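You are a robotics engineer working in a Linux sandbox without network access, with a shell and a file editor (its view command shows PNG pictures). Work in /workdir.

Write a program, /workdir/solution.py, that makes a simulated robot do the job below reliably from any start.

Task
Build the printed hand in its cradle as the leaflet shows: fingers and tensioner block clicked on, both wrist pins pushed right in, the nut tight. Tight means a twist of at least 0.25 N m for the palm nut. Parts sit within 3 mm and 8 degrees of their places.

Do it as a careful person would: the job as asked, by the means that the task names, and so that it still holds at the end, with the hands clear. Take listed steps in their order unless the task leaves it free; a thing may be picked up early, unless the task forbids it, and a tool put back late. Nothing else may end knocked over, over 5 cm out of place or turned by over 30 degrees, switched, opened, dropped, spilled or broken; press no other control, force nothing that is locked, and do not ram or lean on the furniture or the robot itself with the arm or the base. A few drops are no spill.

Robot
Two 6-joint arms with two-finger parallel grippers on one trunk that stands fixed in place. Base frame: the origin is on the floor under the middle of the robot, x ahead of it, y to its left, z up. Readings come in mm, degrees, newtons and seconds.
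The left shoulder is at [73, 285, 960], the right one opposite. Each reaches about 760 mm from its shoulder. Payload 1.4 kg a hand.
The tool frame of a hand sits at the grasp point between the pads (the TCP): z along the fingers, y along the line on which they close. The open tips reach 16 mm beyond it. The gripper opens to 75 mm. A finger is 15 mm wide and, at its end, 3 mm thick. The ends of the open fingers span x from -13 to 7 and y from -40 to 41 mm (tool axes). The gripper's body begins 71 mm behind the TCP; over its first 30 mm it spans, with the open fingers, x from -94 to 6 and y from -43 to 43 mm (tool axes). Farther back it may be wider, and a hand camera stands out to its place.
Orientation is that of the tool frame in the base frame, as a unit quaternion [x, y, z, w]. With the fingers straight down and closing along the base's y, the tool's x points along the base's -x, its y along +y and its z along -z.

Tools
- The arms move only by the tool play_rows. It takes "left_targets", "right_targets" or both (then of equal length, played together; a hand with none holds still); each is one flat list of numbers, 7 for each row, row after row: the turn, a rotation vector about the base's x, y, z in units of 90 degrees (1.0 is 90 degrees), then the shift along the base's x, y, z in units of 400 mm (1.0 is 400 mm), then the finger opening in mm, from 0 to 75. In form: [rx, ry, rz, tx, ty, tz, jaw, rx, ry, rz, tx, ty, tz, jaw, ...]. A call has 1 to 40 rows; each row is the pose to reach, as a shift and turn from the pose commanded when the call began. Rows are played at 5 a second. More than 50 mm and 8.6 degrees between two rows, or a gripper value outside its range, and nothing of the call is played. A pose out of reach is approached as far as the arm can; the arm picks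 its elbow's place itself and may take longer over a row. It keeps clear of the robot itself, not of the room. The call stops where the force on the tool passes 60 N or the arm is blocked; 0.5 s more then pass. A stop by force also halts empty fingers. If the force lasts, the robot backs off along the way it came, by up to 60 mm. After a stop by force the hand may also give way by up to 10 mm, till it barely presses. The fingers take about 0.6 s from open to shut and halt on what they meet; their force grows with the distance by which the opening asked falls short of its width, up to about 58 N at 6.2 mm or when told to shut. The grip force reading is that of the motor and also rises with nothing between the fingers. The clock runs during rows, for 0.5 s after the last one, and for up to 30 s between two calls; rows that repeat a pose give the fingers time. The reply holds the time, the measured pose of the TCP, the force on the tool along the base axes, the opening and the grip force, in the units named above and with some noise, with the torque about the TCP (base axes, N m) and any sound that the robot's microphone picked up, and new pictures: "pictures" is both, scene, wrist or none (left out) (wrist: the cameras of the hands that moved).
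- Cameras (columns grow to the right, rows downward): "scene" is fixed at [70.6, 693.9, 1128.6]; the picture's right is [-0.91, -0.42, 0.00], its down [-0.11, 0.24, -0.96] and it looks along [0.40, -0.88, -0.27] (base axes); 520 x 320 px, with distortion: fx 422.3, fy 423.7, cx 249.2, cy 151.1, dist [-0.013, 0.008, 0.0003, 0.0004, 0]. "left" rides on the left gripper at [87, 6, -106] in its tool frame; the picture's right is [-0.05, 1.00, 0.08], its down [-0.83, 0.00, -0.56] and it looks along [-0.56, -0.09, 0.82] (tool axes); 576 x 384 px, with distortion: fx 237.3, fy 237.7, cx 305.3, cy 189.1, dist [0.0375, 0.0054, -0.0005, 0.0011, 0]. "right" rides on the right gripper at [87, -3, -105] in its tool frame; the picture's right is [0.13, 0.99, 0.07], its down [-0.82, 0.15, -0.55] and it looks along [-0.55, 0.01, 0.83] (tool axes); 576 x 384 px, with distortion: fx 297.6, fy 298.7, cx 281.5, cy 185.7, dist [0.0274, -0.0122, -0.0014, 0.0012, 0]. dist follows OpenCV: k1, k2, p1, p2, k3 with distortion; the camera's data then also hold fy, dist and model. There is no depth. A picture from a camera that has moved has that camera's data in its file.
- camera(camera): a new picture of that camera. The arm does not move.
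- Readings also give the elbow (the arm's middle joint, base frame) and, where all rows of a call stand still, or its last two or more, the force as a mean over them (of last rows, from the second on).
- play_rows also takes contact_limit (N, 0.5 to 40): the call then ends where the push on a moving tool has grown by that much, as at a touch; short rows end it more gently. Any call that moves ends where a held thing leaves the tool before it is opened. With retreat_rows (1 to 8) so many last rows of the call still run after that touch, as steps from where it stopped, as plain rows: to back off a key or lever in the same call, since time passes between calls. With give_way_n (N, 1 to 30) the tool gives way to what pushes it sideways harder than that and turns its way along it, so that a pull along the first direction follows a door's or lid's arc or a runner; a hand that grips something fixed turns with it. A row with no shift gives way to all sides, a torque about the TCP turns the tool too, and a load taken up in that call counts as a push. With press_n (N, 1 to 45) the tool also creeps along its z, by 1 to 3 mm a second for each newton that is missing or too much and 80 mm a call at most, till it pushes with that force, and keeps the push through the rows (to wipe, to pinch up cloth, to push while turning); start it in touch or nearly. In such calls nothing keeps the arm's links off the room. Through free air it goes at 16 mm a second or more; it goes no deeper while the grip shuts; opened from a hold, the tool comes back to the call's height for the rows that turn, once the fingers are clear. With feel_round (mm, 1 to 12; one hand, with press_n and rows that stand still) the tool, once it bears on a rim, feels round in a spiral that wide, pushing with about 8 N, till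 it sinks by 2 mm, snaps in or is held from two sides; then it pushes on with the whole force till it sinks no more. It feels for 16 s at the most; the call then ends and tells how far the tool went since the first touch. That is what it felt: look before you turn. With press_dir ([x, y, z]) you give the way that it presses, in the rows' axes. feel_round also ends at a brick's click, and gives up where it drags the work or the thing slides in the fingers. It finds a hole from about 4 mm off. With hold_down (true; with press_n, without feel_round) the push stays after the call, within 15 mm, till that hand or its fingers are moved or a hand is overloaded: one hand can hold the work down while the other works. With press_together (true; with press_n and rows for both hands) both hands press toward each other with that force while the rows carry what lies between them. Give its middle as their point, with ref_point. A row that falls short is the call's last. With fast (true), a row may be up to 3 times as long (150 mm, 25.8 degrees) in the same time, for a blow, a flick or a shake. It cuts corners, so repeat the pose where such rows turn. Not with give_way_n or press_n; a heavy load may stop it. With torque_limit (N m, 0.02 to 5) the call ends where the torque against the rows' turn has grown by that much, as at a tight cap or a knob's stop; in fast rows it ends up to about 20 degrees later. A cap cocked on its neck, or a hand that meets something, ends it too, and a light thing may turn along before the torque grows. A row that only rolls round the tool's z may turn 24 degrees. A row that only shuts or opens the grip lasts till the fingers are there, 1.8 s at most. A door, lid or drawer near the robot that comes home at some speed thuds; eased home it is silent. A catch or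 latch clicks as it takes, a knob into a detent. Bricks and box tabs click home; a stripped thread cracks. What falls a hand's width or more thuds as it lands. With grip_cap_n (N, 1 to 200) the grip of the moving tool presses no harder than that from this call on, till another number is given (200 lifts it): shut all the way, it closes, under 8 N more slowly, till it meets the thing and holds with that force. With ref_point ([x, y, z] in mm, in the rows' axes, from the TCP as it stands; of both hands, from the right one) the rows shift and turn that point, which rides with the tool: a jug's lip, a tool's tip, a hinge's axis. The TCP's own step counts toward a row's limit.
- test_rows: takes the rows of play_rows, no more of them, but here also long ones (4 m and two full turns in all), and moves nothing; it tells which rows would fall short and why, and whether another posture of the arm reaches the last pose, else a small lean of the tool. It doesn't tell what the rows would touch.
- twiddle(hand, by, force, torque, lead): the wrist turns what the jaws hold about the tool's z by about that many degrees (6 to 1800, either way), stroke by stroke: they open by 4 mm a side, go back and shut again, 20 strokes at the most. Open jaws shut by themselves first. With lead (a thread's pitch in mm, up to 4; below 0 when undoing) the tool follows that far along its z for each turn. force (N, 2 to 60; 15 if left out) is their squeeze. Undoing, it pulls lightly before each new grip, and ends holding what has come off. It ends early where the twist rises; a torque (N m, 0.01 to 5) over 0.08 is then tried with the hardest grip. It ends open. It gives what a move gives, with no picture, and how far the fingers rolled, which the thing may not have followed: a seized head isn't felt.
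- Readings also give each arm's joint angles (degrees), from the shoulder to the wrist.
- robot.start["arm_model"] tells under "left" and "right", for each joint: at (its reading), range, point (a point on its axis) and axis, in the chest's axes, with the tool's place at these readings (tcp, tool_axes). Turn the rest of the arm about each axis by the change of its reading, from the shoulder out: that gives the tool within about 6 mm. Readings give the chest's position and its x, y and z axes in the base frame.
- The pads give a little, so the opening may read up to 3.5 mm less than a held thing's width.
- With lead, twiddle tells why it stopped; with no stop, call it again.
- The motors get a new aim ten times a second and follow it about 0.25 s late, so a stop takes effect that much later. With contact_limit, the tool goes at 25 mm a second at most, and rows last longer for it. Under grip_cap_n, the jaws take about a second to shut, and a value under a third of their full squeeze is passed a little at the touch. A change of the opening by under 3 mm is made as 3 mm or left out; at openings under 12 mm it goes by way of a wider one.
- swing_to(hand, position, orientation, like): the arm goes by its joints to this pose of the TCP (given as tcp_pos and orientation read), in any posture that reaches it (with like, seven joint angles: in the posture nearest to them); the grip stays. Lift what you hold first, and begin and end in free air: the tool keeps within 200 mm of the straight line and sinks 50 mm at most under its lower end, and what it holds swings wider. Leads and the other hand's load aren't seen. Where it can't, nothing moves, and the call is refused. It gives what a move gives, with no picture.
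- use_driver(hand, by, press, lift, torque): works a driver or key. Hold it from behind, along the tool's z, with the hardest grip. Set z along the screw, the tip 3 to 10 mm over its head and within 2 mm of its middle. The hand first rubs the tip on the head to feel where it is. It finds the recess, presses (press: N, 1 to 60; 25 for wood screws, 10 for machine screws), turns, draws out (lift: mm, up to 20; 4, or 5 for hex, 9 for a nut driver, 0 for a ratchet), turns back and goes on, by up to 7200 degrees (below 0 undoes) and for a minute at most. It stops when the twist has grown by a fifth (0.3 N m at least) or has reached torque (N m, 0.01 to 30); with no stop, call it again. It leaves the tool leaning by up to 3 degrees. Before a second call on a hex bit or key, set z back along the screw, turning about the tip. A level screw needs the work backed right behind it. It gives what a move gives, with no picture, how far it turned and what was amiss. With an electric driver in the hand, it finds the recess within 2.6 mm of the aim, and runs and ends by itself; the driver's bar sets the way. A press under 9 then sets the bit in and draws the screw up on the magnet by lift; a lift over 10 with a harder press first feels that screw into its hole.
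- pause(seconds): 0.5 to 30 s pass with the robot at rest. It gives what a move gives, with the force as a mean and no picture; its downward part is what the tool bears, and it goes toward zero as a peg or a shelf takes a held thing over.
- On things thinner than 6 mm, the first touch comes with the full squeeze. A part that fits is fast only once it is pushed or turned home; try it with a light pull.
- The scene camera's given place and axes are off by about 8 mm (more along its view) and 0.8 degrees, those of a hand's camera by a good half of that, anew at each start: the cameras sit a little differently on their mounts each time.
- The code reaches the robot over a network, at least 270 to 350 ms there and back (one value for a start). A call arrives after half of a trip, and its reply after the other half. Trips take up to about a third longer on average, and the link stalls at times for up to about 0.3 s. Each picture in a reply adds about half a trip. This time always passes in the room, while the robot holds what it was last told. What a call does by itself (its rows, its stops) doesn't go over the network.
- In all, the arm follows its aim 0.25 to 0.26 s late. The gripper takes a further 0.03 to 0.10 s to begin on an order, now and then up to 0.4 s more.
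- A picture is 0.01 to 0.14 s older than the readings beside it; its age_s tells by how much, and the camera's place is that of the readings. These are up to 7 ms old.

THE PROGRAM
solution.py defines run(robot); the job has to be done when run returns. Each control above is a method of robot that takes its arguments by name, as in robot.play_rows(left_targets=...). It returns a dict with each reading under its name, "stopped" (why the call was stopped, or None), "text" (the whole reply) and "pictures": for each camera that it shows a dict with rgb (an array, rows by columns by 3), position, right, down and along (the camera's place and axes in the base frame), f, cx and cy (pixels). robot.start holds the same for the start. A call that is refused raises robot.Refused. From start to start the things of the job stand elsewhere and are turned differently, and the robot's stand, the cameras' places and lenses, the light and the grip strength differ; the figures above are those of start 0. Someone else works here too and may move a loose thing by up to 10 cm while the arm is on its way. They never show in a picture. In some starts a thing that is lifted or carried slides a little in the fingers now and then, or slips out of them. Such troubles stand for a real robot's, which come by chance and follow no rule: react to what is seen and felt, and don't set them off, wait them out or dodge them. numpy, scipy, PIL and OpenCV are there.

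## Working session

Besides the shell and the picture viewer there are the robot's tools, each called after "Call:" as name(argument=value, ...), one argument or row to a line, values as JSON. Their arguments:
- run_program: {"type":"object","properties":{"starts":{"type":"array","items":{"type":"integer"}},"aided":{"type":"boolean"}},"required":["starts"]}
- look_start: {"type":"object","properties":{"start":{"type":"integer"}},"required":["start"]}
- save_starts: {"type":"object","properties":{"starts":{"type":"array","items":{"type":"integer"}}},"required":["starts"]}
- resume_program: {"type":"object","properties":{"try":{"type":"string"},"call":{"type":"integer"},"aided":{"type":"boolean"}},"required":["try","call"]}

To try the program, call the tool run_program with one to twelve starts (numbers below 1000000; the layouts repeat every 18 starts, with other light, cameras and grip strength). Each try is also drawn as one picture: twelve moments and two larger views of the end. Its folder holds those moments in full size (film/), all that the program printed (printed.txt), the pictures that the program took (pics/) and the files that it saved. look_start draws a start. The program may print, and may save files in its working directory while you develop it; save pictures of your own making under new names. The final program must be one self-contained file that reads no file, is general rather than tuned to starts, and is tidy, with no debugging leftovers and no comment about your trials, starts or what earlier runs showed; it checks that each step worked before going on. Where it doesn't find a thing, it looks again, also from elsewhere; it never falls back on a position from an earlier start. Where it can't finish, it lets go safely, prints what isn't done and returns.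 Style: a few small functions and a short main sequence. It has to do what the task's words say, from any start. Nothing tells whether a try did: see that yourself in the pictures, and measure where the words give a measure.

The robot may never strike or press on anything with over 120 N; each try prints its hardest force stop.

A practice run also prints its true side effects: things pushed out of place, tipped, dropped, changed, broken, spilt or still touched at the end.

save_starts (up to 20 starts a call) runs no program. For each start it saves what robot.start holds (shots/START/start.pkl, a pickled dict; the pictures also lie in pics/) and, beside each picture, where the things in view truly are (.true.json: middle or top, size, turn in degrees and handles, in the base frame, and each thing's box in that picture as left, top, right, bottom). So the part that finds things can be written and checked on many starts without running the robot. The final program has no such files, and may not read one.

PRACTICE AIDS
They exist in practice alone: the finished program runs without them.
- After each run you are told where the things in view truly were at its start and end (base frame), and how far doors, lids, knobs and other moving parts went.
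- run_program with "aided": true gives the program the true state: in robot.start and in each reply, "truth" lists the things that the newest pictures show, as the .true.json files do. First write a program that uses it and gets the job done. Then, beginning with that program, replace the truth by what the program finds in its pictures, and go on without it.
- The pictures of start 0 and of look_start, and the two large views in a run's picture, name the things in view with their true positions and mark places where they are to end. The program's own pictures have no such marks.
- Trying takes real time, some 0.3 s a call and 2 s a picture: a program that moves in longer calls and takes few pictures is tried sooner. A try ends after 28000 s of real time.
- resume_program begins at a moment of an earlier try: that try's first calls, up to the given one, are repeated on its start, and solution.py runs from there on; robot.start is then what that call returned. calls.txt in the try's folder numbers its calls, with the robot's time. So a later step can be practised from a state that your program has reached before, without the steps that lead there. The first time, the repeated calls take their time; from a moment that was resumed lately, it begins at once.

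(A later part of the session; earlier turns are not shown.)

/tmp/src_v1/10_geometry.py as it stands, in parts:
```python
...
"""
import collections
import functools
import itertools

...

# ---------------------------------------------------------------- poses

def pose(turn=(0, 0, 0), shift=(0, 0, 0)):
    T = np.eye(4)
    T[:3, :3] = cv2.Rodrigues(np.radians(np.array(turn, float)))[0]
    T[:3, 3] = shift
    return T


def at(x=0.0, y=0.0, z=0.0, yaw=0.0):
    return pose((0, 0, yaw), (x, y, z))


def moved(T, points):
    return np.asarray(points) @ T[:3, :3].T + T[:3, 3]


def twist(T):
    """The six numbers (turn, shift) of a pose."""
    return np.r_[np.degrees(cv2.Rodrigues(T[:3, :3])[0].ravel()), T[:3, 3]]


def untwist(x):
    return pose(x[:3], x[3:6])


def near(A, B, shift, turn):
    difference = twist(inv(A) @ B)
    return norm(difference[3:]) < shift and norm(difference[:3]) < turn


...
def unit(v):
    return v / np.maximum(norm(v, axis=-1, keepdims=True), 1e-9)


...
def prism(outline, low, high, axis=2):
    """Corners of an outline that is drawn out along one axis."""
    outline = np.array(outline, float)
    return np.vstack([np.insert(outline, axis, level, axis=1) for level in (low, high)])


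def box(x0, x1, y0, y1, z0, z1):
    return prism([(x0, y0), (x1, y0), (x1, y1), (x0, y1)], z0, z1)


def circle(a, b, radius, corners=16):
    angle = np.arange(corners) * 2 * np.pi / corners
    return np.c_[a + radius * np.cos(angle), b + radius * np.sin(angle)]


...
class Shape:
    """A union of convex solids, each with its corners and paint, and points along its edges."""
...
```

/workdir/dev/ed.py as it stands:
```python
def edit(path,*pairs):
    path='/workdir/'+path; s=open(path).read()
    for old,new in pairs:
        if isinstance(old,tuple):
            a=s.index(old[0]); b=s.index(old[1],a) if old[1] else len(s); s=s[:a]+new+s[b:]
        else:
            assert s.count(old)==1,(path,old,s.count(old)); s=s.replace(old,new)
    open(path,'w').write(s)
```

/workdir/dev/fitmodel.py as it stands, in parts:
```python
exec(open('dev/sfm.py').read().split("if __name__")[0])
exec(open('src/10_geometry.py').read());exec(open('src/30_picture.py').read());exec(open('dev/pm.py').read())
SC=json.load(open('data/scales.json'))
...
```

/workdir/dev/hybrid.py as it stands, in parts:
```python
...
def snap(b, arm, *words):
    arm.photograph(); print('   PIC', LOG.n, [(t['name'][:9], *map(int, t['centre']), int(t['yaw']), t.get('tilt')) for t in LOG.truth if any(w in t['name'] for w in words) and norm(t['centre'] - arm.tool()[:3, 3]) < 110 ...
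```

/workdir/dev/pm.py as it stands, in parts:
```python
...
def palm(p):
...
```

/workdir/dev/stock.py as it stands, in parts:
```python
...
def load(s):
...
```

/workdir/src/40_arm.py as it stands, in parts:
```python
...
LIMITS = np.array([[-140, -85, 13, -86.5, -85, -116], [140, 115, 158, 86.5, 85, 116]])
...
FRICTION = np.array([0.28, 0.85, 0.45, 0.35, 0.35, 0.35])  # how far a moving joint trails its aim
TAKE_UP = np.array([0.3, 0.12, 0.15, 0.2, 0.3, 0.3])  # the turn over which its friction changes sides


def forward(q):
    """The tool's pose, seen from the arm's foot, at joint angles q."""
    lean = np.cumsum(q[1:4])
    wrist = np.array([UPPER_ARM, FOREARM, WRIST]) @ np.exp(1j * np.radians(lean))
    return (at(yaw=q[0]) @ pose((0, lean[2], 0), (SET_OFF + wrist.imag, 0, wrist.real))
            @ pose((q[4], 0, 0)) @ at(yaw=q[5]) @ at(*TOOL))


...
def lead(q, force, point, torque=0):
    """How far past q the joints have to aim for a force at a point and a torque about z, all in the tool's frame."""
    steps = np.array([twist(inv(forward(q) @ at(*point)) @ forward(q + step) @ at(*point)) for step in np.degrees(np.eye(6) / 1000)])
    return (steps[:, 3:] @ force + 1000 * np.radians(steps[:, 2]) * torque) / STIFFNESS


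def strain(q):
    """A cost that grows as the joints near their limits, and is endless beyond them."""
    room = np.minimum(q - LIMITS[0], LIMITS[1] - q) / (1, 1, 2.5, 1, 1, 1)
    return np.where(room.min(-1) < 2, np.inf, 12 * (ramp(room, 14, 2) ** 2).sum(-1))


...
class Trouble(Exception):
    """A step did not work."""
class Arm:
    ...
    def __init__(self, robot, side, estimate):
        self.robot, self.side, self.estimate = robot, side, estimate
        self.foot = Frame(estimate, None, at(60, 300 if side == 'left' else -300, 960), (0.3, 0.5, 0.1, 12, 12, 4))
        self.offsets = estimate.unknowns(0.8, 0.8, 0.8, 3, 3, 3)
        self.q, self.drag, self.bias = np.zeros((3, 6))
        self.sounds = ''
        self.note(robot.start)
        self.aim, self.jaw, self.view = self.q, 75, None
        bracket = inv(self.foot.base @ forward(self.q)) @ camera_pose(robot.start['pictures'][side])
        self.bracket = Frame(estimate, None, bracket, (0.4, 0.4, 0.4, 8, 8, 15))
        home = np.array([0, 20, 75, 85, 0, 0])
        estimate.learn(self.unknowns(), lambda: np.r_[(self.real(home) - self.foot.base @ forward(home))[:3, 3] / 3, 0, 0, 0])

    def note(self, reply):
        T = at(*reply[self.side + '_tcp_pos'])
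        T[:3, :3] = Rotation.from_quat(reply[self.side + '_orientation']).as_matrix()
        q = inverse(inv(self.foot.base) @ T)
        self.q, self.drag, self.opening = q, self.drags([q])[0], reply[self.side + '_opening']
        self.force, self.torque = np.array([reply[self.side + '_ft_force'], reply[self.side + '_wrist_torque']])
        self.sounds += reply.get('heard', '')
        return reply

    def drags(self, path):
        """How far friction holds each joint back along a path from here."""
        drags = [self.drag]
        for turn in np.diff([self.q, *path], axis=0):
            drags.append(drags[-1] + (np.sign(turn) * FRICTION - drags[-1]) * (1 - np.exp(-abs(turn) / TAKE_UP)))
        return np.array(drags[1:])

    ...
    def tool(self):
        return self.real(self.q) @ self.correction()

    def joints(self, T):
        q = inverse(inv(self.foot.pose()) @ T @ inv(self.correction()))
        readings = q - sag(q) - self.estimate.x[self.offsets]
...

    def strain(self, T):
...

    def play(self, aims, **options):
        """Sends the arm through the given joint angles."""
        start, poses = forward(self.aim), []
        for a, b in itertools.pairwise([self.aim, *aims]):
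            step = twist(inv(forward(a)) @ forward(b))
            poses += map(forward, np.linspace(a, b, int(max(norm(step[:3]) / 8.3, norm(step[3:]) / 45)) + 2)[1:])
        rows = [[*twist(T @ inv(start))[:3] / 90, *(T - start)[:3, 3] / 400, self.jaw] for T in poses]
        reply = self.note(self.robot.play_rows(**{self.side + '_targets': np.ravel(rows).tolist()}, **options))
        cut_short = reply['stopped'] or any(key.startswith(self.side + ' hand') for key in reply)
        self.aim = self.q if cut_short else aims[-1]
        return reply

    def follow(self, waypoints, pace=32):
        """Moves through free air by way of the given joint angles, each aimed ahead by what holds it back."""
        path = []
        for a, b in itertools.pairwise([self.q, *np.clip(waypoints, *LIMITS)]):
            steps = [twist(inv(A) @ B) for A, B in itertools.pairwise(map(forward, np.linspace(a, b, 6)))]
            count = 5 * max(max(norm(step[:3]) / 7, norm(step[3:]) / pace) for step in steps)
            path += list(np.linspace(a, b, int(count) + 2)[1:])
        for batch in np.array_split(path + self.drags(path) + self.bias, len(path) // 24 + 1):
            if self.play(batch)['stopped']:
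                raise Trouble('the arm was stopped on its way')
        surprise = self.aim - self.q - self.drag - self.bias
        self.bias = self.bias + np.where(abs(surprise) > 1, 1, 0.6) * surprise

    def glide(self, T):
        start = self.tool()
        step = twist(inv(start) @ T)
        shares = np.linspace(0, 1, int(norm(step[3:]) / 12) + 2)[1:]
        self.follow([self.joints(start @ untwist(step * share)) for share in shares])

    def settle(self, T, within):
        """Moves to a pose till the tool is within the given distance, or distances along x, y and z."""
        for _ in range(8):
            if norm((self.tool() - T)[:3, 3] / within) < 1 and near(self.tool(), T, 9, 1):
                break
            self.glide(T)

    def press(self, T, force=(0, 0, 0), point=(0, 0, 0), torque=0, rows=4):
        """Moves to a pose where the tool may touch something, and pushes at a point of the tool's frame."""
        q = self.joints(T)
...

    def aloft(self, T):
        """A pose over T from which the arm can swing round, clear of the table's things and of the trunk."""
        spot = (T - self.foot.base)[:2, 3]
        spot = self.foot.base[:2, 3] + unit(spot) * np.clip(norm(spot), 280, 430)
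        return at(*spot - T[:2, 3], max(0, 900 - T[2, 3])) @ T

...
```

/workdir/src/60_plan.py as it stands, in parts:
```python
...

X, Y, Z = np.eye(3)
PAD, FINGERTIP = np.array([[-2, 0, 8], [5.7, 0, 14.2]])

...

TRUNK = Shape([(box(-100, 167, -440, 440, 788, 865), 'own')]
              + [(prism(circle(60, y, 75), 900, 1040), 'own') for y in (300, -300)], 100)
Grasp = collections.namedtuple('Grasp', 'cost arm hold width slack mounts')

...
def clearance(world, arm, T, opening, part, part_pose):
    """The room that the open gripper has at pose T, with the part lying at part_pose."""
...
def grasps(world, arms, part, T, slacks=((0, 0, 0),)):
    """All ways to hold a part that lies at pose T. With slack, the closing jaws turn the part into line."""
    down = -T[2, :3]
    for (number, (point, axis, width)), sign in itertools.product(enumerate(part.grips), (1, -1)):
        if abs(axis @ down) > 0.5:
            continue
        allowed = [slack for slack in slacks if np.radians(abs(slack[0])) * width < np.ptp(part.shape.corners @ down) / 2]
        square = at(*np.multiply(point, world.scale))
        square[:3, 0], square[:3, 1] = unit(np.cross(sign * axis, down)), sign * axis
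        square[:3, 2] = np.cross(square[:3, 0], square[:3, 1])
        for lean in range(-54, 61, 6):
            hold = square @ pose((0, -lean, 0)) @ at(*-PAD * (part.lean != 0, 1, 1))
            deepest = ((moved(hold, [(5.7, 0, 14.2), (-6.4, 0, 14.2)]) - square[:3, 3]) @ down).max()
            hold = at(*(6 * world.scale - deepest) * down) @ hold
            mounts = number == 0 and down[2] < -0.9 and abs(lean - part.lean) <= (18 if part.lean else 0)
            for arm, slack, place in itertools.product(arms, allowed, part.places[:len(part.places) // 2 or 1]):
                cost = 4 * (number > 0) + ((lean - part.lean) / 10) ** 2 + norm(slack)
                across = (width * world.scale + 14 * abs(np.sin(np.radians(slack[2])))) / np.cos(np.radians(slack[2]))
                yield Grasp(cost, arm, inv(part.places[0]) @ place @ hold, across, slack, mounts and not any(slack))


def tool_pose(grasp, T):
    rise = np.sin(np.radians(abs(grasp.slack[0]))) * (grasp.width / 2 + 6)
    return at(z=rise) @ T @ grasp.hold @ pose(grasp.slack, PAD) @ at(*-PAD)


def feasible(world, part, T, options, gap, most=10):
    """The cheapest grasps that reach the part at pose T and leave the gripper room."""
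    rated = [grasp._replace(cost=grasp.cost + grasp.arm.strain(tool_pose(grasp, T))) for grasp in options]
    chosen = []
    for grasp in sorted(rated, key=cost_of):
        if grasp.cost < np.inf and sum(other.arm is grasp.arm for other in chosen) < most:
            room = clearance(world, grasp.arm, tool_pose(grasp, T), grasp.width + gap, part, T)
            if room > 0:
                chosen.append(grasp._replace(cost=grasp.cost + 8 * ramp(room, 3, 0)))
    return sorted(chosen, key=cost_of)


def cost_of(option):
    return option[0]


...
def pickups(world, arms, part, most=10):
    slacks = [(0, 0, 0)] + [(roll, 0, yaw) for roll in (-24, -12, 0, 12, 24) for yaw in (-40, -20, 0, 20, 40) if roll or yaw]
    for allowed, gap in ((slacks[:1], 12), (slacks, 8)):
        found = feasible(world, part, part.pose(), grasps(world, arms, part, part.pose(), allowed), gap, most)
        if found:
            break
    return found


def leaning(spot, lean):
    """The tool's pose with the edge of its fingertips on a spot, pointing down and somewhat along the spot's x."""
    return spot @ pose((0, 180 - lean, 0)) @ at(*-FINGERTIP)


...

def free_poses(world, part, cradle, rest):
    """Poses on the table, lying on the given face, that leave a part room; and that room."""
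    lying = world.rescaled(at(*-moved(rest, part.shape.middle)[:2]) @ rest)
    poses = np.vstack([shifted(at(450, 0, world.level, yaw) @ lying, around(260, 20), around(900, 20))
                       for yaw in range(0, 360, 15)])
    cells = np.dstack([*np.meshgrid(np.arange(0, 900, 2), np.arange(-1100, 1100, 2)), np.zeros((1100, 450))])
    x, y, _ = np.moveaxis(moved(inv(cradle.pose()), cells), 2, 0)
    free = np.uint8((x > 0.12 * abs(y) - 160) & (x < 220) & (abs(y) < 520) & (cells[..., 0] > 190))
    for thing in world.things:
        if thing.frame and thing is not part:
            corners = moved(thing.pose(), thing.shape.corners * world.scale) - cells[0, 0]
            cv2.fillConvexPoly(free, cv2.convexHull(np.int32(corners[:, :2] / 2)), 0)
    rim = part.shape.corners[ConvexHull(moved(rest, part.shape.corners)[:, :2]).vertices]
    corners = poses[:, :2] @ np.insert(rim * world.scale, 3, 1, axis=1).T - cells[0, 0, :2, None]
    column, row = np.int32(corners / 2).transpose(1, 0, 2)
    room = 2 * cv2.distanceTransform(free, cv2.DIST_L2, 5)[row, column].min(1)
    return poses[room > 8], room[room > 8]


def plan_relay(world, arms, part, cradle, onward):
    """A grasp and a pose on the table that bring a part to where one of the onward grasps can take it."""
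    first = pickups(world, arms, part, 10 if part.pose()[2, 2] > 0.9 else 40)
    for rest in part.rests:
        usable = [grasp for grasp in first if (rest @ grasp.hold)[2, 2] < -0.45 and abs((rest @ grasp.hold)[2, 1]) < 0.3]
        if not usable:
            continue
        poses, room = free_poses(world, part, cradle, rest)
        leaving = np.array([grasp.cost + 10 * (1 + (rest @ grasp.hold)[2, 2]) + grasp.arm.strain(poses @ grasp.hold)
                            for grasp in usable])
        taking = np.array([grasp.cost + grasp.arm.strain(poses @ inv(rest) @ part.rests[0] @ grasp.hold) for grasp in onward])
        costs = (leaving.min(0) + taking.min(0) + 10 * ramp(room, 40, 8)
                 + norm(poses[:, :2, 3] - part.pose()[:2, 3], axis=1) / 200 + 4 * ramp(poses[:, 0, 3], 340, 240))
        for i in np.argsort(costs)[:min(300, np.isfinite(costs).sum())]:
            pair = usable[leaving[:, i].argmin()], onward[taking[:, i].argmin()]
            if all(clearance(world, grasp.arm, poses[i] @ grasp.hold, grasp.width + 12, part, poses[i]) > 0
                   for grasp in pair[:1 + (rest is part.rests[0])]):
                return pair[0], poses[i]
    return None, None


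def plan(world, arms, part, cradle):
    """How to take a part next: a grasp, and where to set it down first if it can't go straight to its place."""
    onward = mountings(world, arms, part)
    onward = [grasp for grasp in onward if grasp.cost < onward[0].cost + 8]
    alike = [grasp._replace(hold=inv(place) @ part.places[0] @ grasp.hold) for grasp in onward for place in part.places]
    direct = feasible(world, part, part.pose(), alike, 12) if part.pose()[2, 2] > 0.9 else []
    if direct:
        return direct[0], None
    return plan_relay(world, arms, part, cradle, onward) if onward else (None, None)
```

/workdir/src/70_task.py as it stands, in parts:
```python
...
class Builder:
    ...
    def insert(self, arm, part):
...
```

View /workdir/v/a.png

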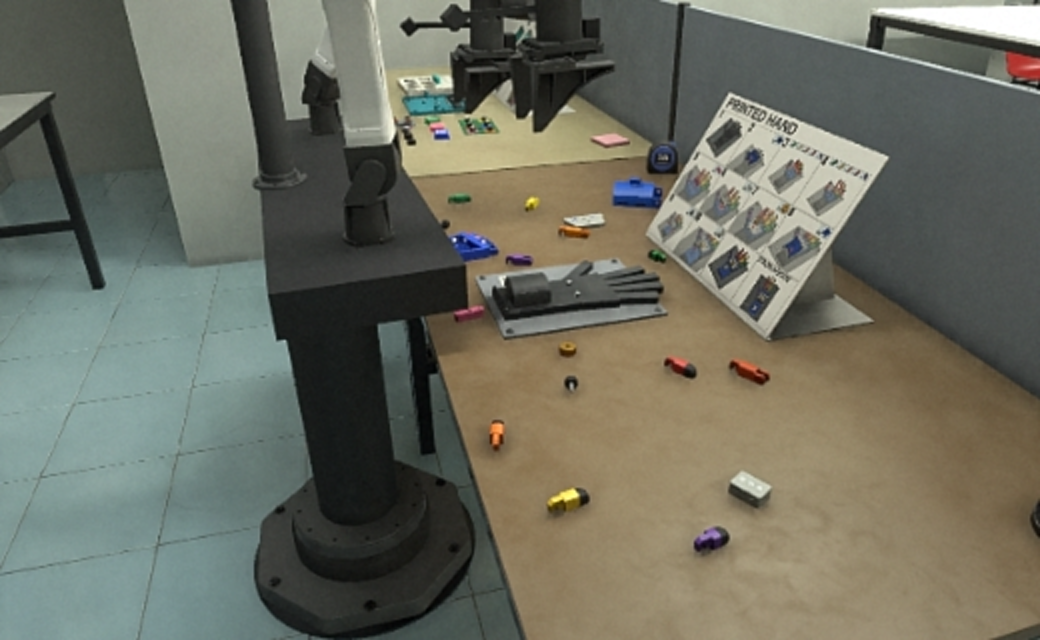

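```bash
cd /workdir && cp -r src /tmp/src_ctx4 && python3 - <<'EOF'
import sys; sys.path.insert(0,'dev')
from ed import edit
edit('src/10_geometry.py',("import collections\n","import collections\nimport contextlib\n"))
edit('src/40_arm.py',
("        self.sounds = ''\n","        self.sounds, self.astray = '', False\n"),
("""        self.sounds += reply.get('heard', '')
        return reply
""","""        self.posture = list(map(float, reply[self.side + '_joint angles']))
        self.sounds += reply.get('heard', '')
        return reply
"""),
(("    def play(self, aims, **options):","    def aloft(self, T):"),'''    def play(self, aims, **options):
        """Sends the arm through the given joint angles. Returns why it did not get to the last, if so."""
        start, poses = forward(self.aim), []
        for a, b in itertools.pairwise([self.aim, *aims]):
            step = twist(inv(forward(a)) @ forward(b))
            poses += map(forward, np.linspace(a, b, int(max(norm(step[:3]) / 8.3, norm(step[3:]) / 45)) + 2)[1:])
        rows = [[*twist(T @ inv(start))[:3] / 90, *(T - start)[:3, 3] / 400, self.jaw] for T in poses]
        reply = self.note(self.robot.play_rows(**{self.side + '_targets': np.ravel(rows).tolist()}, **options))
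        mishap = reply['stopped'] or any(key.startswith(self.side + ' hand') for key in reply) and OUT_OF_REACH
        self.aim = aims[-1]
        if mishap:
            self.steady()
        return mishap

    def steady(self):
        """Makes the pose that the arm has got to the commanded one, which a call that ends early leaves open."""
        T, self.aim, self.astray = self.foot.base @ forward(self.q), self.q, True
        with contextlib.suppress(self.robot.Refused):
            self.note(self.robot.swing_to(hand=self.side, position=T[:3, 3].tolist(), like=self.posture,
                                          orientation=Rotation.from_matrix(T[:3, :3]).as_quat().tolist()))
            self.astray = False

    def follow(self, waypoints, pace=32):
        """Moves through free air by way of the given joint angles. Tells whether all were within reach."""
        path = []
        for a, b in itertools.pairwise([self.q, *np.clip(waypoints, *LIMITS)]):
            steps = [twist(inv(A) @ B) for A, B in itertools.pairwise(map(forward, np.linspace(a, b, 6)))]
            count = 5 * max(max(norm(step[:3]) / 7, norm(step[3:]) / pace) for step in steps)
            path += list(np.linspace(a, b, int(count) + 2)[1:])
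        for batch in np.array_split(path + self.drags(path) + self.bias, len(path) // 20 + 1):
            mishap = self.play(batch)
            if mishap is OUT_OF_REACH:
                return False
            if mishap:
                raise Trouble(mishap)
        surprise = self.aim - self.q - self.drag - self.bias
        self.bias = np.clip(self.bias + np.where(abs(surprise) > 1, 1, 0.6) * surprise, -2, 2)
        return True

    def glide(self, T):
        start = self.tool()
        step = twist(inv(start) @ T)
        shares = np.linspace(0, 1, int(norm(step[3:]) / 12) + 2)[1:]
        return self.follow([self.joints(start @ untwist(step * share)) for share in shares])

    def rise(self, height):
        self.glide(at(z=height) @ self.tool())
        if self.astray:
            self.steady()

    def settle(self, T, within):
        """Moves to a pose till the tool is within the given distance, or distances along x, y and z."""
        for _ in range(8):
            if norm((self.tool() - T)[:3, 3] / within) < 1 and near(self.tool(), T, 9, 1) or not self.glide(T):
                break
        if not near(self.tool(), T, 7, 3):
            raise Trouble('the hand was held up')

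    def press(self, T, force=(0, 0, 0), point=(0, 0, 0), torque=0, rows=4):
        """Moves to a pose where the tool may touch something, and pushes at a point of the tool's frame."""
        q = self.joints(T)
        aim = q + self.drags([q])[0] + self.bias + lead(q, force @ T[:3, :3], point, torque)
        rows = max(rows, min(int(abs(aim - self.aim).max() / 1.5), 16))
        return self.play(np.linspace(self.aim, aim, rows + 1)[1:])

    def snap_in(self, T, points):
        """Presses down at the given points in turn, harder and harder, till something is heard to snap."""
        for force, point in itertools.product((12, 22, 32, 42, 52, 60, 67), points):
            if 'snap' in self.sounds or self.press(T, -force * Z, moved(inv(T), point)) or norm(self.force) > 55:
                break
        self.press(T)

    def rub(self, poses, push):
        """Moves through the given poses while pushing along the fingers."""
        path = self.joints(np.array(poses))
        self.play(path + self.drags(path) + self.bias + [lead(q, (0, 0, push), (0, 0, 0)) for q in path])

'''),
("TAKE_UP = ","OUT_OF_REACH = 'a pose was out of reach'\nTAKE_UP = "))
s=open('src/40_arm.py').read()
s=s.replace("OUT_OF_REACH = 'a pose was out of reach'\n","").replace("friction changes sides\n","friction changes sides\nOUT_OF_REACH = 'a pose was out of reach'\n"); open('src/40_arm.py','w').write(s)
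edit('src/10_geometry.py',("# ---------------------------------------------------------------- poses\n\n","# ---------------------------------------------------------------- poses\n\nX, Y, Z = np.eye(3)\n\n\n"))
edit('src/60_plan.py',("X, Y, Z = np.eye(3)\n",""),
("TRUNK = Shape([(box(-100, 167, -440, 440, 788, 865), 'own')]\n              + [(prism(circle(60, y, 75), 900, 1040), 'own') for y in (300, -300)], 100)",
 "TRUNK = Shape([(box(-100, 166, -440, 440, 789, 864), 'own')]\n              + [(prism(circle(60, y, 70), 900, 1040), 'own') for y in (300, -300)], 100)"),
("'cost arm hold width slack mounts'","'cost arm hold width opening slack mounts'"),
("""place @ hold, across, slack, mounts and not any(slack))""","""place @ hold, width * world.scale, across, slack,
                            mounts and not any(slack))"""),
("(grasp.width / 2 + 6)","grasp.opening / 2"),
(("def feasible(","def cost_of"),'''def feasible(world, part, T, options, gap, most=10, least_room=0):
    """The cheapest grasps that reach the part at pose T and have room with the jaws a gap wider than the part."""
    opened = [grasp._replace(opening=grasp.opening + gap) for grasp in options]
    rated = [grasp._replace(cost=grasp.cost + grasp.arm.strain(tool_pose(grasp, T))) for grasp in opened]
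    chosen = []
    for grasp in sorted(rated, key=cost_of):
        if grasp.cost < np.inf and sum(other.arm is grasp.arm for other in chosen) < most:
            room = clearance(world, grasp.arm, tool_pose(grasp, T), grasp.opening, part, T)
            if room > least_room:
                chosen.append(grasp._replace(cost=grasp.cost + max(3 - room, 0) ** 2))
    return sorted(chosen, key=cost_of)


'''),
("""    for allowed, gap in ((slacks[:1], 12), (slacks, 8)):
        found = feasible(world, part, part.pose(), grasps(world, arms, part, part.pose(), allowed), gap, most)
""","""    for allowed, gap, least_room in ((slacks[:1], 12, 0), (slacks, 9, 0), (slacks, 7, -2.5)):
        found = feasible(world, part, part.pose(), grasps(world, arms, part, part.pose(), allowed), gap, most, least_room)
"""),
(("def leaning(","def free_poses"),'''def straddling(a, b, lean):
    """The tool's pose with a fingertip on each of two points."""
    T = at(*(a + b) / 2)
    T[:3, 0], T[:3, 1] = unit(np.cross(Z, b - a)), unit(b - a)
    T[:3, 2] = np.cross(T[:3, 0], T[:3, 1])
    return T @ pose((0, -lean, 0)) @ at(-5.7 if lean > 0 else 6.4, 0, -14.2)


def plan_bridge(world, arms, palm, spot, anchors):
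    """The arm, the pose and the anchor with which one fingertip best presses on a spot while the other holds the palm down."""
    def cost(option):
        arm, T, anchor = option
        q, behind = arm.joints(T), (spot[:3, 3] - anchor) @ spot[:3, 0]
        if behind < 30 or norm(anchor - spot[:3, 3]) > 77 or strain(q) == np.inf:
            return np.inf
        ahead = lead(q, -35 * behind / (behind - 15) * T[2, :3], FINGERTIP)
        return strain(q) + min(strain(q + ahead), 30) + norm(ahead) / 3 + 400 / behind + 16 * (1 + T[2, 2])
    return min(((arm, straddling(*(spot[:3, 3], anchor)[::way], lean), anchor)
                for anchor in moved(palm.pose(), np.multiply(anchors, world.scale))
                for arm, way, lean in itertools.product(arms, (1, -1), range(-21, 46, 6))), key=cost)


'''),
("    rim = part.shape.corners[ConvexHull(moved(rest, part.shape.corners)[:, :2]).vertices]\n    corners = poses[:, :2] @ np.insert(rim * world.scale, 3, 1, axis=1).T",
 "    rim = part.shape.corners[ConvexHull(moved(rest, part.shape.corners)[:, :2]).vertices]\n    probes = np.vstack([rim, part.shape.skin[:int(part.shape.radius)]])\n    corners = poses[:, :2] @ np.insert(probes * world.scale, 3, 1, axis=1).T"),
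("grasp.hold, grasp.width + 12, part, poses[i])","grasp.hold, grasp.width + 12, part, poses[i])"),
("    direct = feasible(world, part, part.pose(), alike, 12) if","    direct = feasible(world, part, part.pose(), alike, 8) if"),
)
EOF
grep -n "def plan_relay" -A3 src/60_plan.py | head -5; python3 - <<'EOF'
import pickle,zlib
f=open('/workdir/runs/018_start18/log.pkl','rb'); r=pickle.loads(zlib.decompress(pickle.load(f)))[2]; print(list(r.keys()), r['left_joint angles'])
EOF
grep -h -o -E "stopped[^|]*|(left|right) hand [^|]*" runs/01[2-7]*/log.txt | sed 's/[0-9.]\+/N/g' | sort | uniq -c | cut -c1-260
```

```text
183:def plan_relay(world, arms, part, cradle, onward):
184-    """A grasp and a pose on the table that bring a part to where one of the onward grasps can take it."""
185-    first = pickups(world, arms, part, 10 if part.pose()[2, 2] > 0.9 else 40)
186-    for rest in part.rests:
['stopped', 'text', 't', 'left_tcp_pos', 'left_orientation', 'left_ft_force', 'left_wrist_torque', 'left_opening', 'left_gripper_force', 'left_joint angles', 'left_elbow', 'right_tcp_pos', 'right_orientation', 'right_ft_force', 'right_wrist_torque', 'right_opening', 'right_gripper_force', 'right_joint angles', 'right_elbow', 'chest position', 'chest axes', 'truth', 'pictures', 'arm_model'] [-0.3, 4.1, 0.0, 93.2, 82.6, 90.2, -0.4]
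      7 right hand out of reach, approached as far as the arm can: row N (row N: joint N at its end (N is at the shoulder); short by N mm and N degrees)
      8 stopped in row N (left hand): the held thing left the tool; the commanded pose is now the measured one
     33 stopped in row N (right hand): the arm was blocked (hand on something outside); the commanded pose is now the measured one
     16 stopped in row N (right hand): the force on the tool passed its limit at N N (the readings are from after the stop); the commanded pose is now the measured one
      1 stopped in row N (right hand): the held thing left the tool; the commanded pose is now the measured one
      2 stopped on its way
      1 stopped on its way')
      2 stopped: the arm has no room for the strokes
      1 stopped: the grip shut on nothing
```

```bash
cd /workdir && grep -B1 "held thing left" runs/01[2-7]*/log.txt | cut -c1-150 | head -12; grep -c "" runs/01[25]*/log.txt
```

```text
runs/015_start25/log.txt-     stroke 9 245 h=2.4 24.4 0.17/1.5 0.38/2.6 0.30/1.9 0.21/1.9 [-0.1  0.4 -1.7  3.7  0.1  2.4] [3.2 0.4 2.5]
runs/015_start25/log.txt:    #518 play_rows F=[0.6, 0.8, 0.5] w=0.4 stopped in row 3 (left hand): the held thing left the tool; the commanded pose is 
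runs/015_start25/log.txt-     stroke 10 245 h=2.5 0.4 0.26/1.8 0.26/2.2 0.05/0.2 -0.03/0.0 [ -1.1  -3.2 -37.7 -12.9  11.4   2.2] [0.6 0.8 0.5]
runs/015_start25/log.txt:    #529 play_rows F=[1.3, 1.0, 2.1] w=0.0 stopped in row 9 (left hand): the held thing left the tool; the commanded pose is 
--
runs/015_start25/log.txt-     stroke 12 245 h=2.5 24.4 0.28/2.0 0.29/1.6 0.21/1.7 0.25/1.7 [-0.2 -0.6 -1.4 -1.4 -0.1  2.5] [ 0.7 -1.1  2.8]
runs/015_start25/log.txt:    #560 play_rows F=[0.2, -0.2, 0.4] w=0.0 stopped in row 7 (left hand): the held thing left the tool; the commanded pose is
runs/015_start25/log.txt-     stroke 13 245 h=2.5 0.0 0.12/0.7 0.00/0.0 0.02/0.1 0.03/-0.1 [-3.2  1.   1.1 -0.1 13.9  2.2] [ 6.8 -3.2 -1. ]
runs/015_start25/log.txt:    #578 play_rows F=[0.5, -0.5, -0.2] w=0.0 stopped in row 9 (left hand): the held thing left the tool; the commanded pose i
--
runs/015_start25/log.txt-     stroke 15 245 h=2.9 24.3 0.32/1.3 0.28/1.7 0.23/1.6 0.34/1.9 [ 0.3  0.5 -1.7 -0.3  0.   2.6] [ 4.9 -1.1  0.7]
runs/015_start25/log.txt:    #620 play_rows F=[-2.4, 0.8, 2.0] w=9.2 stopped in row 8 (left hand): the held thing left the tool; the commanded pose is
runs/012_start18/log.txt:282
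runs/012_start22/log.txt:49
runs/012_start25/log.txt:259
runs/015_start18/log.txt:240
runs/015_start25/log.txt:169
runs/015_start26/log.txt:136
runs/015_start30/log.txt:186
```

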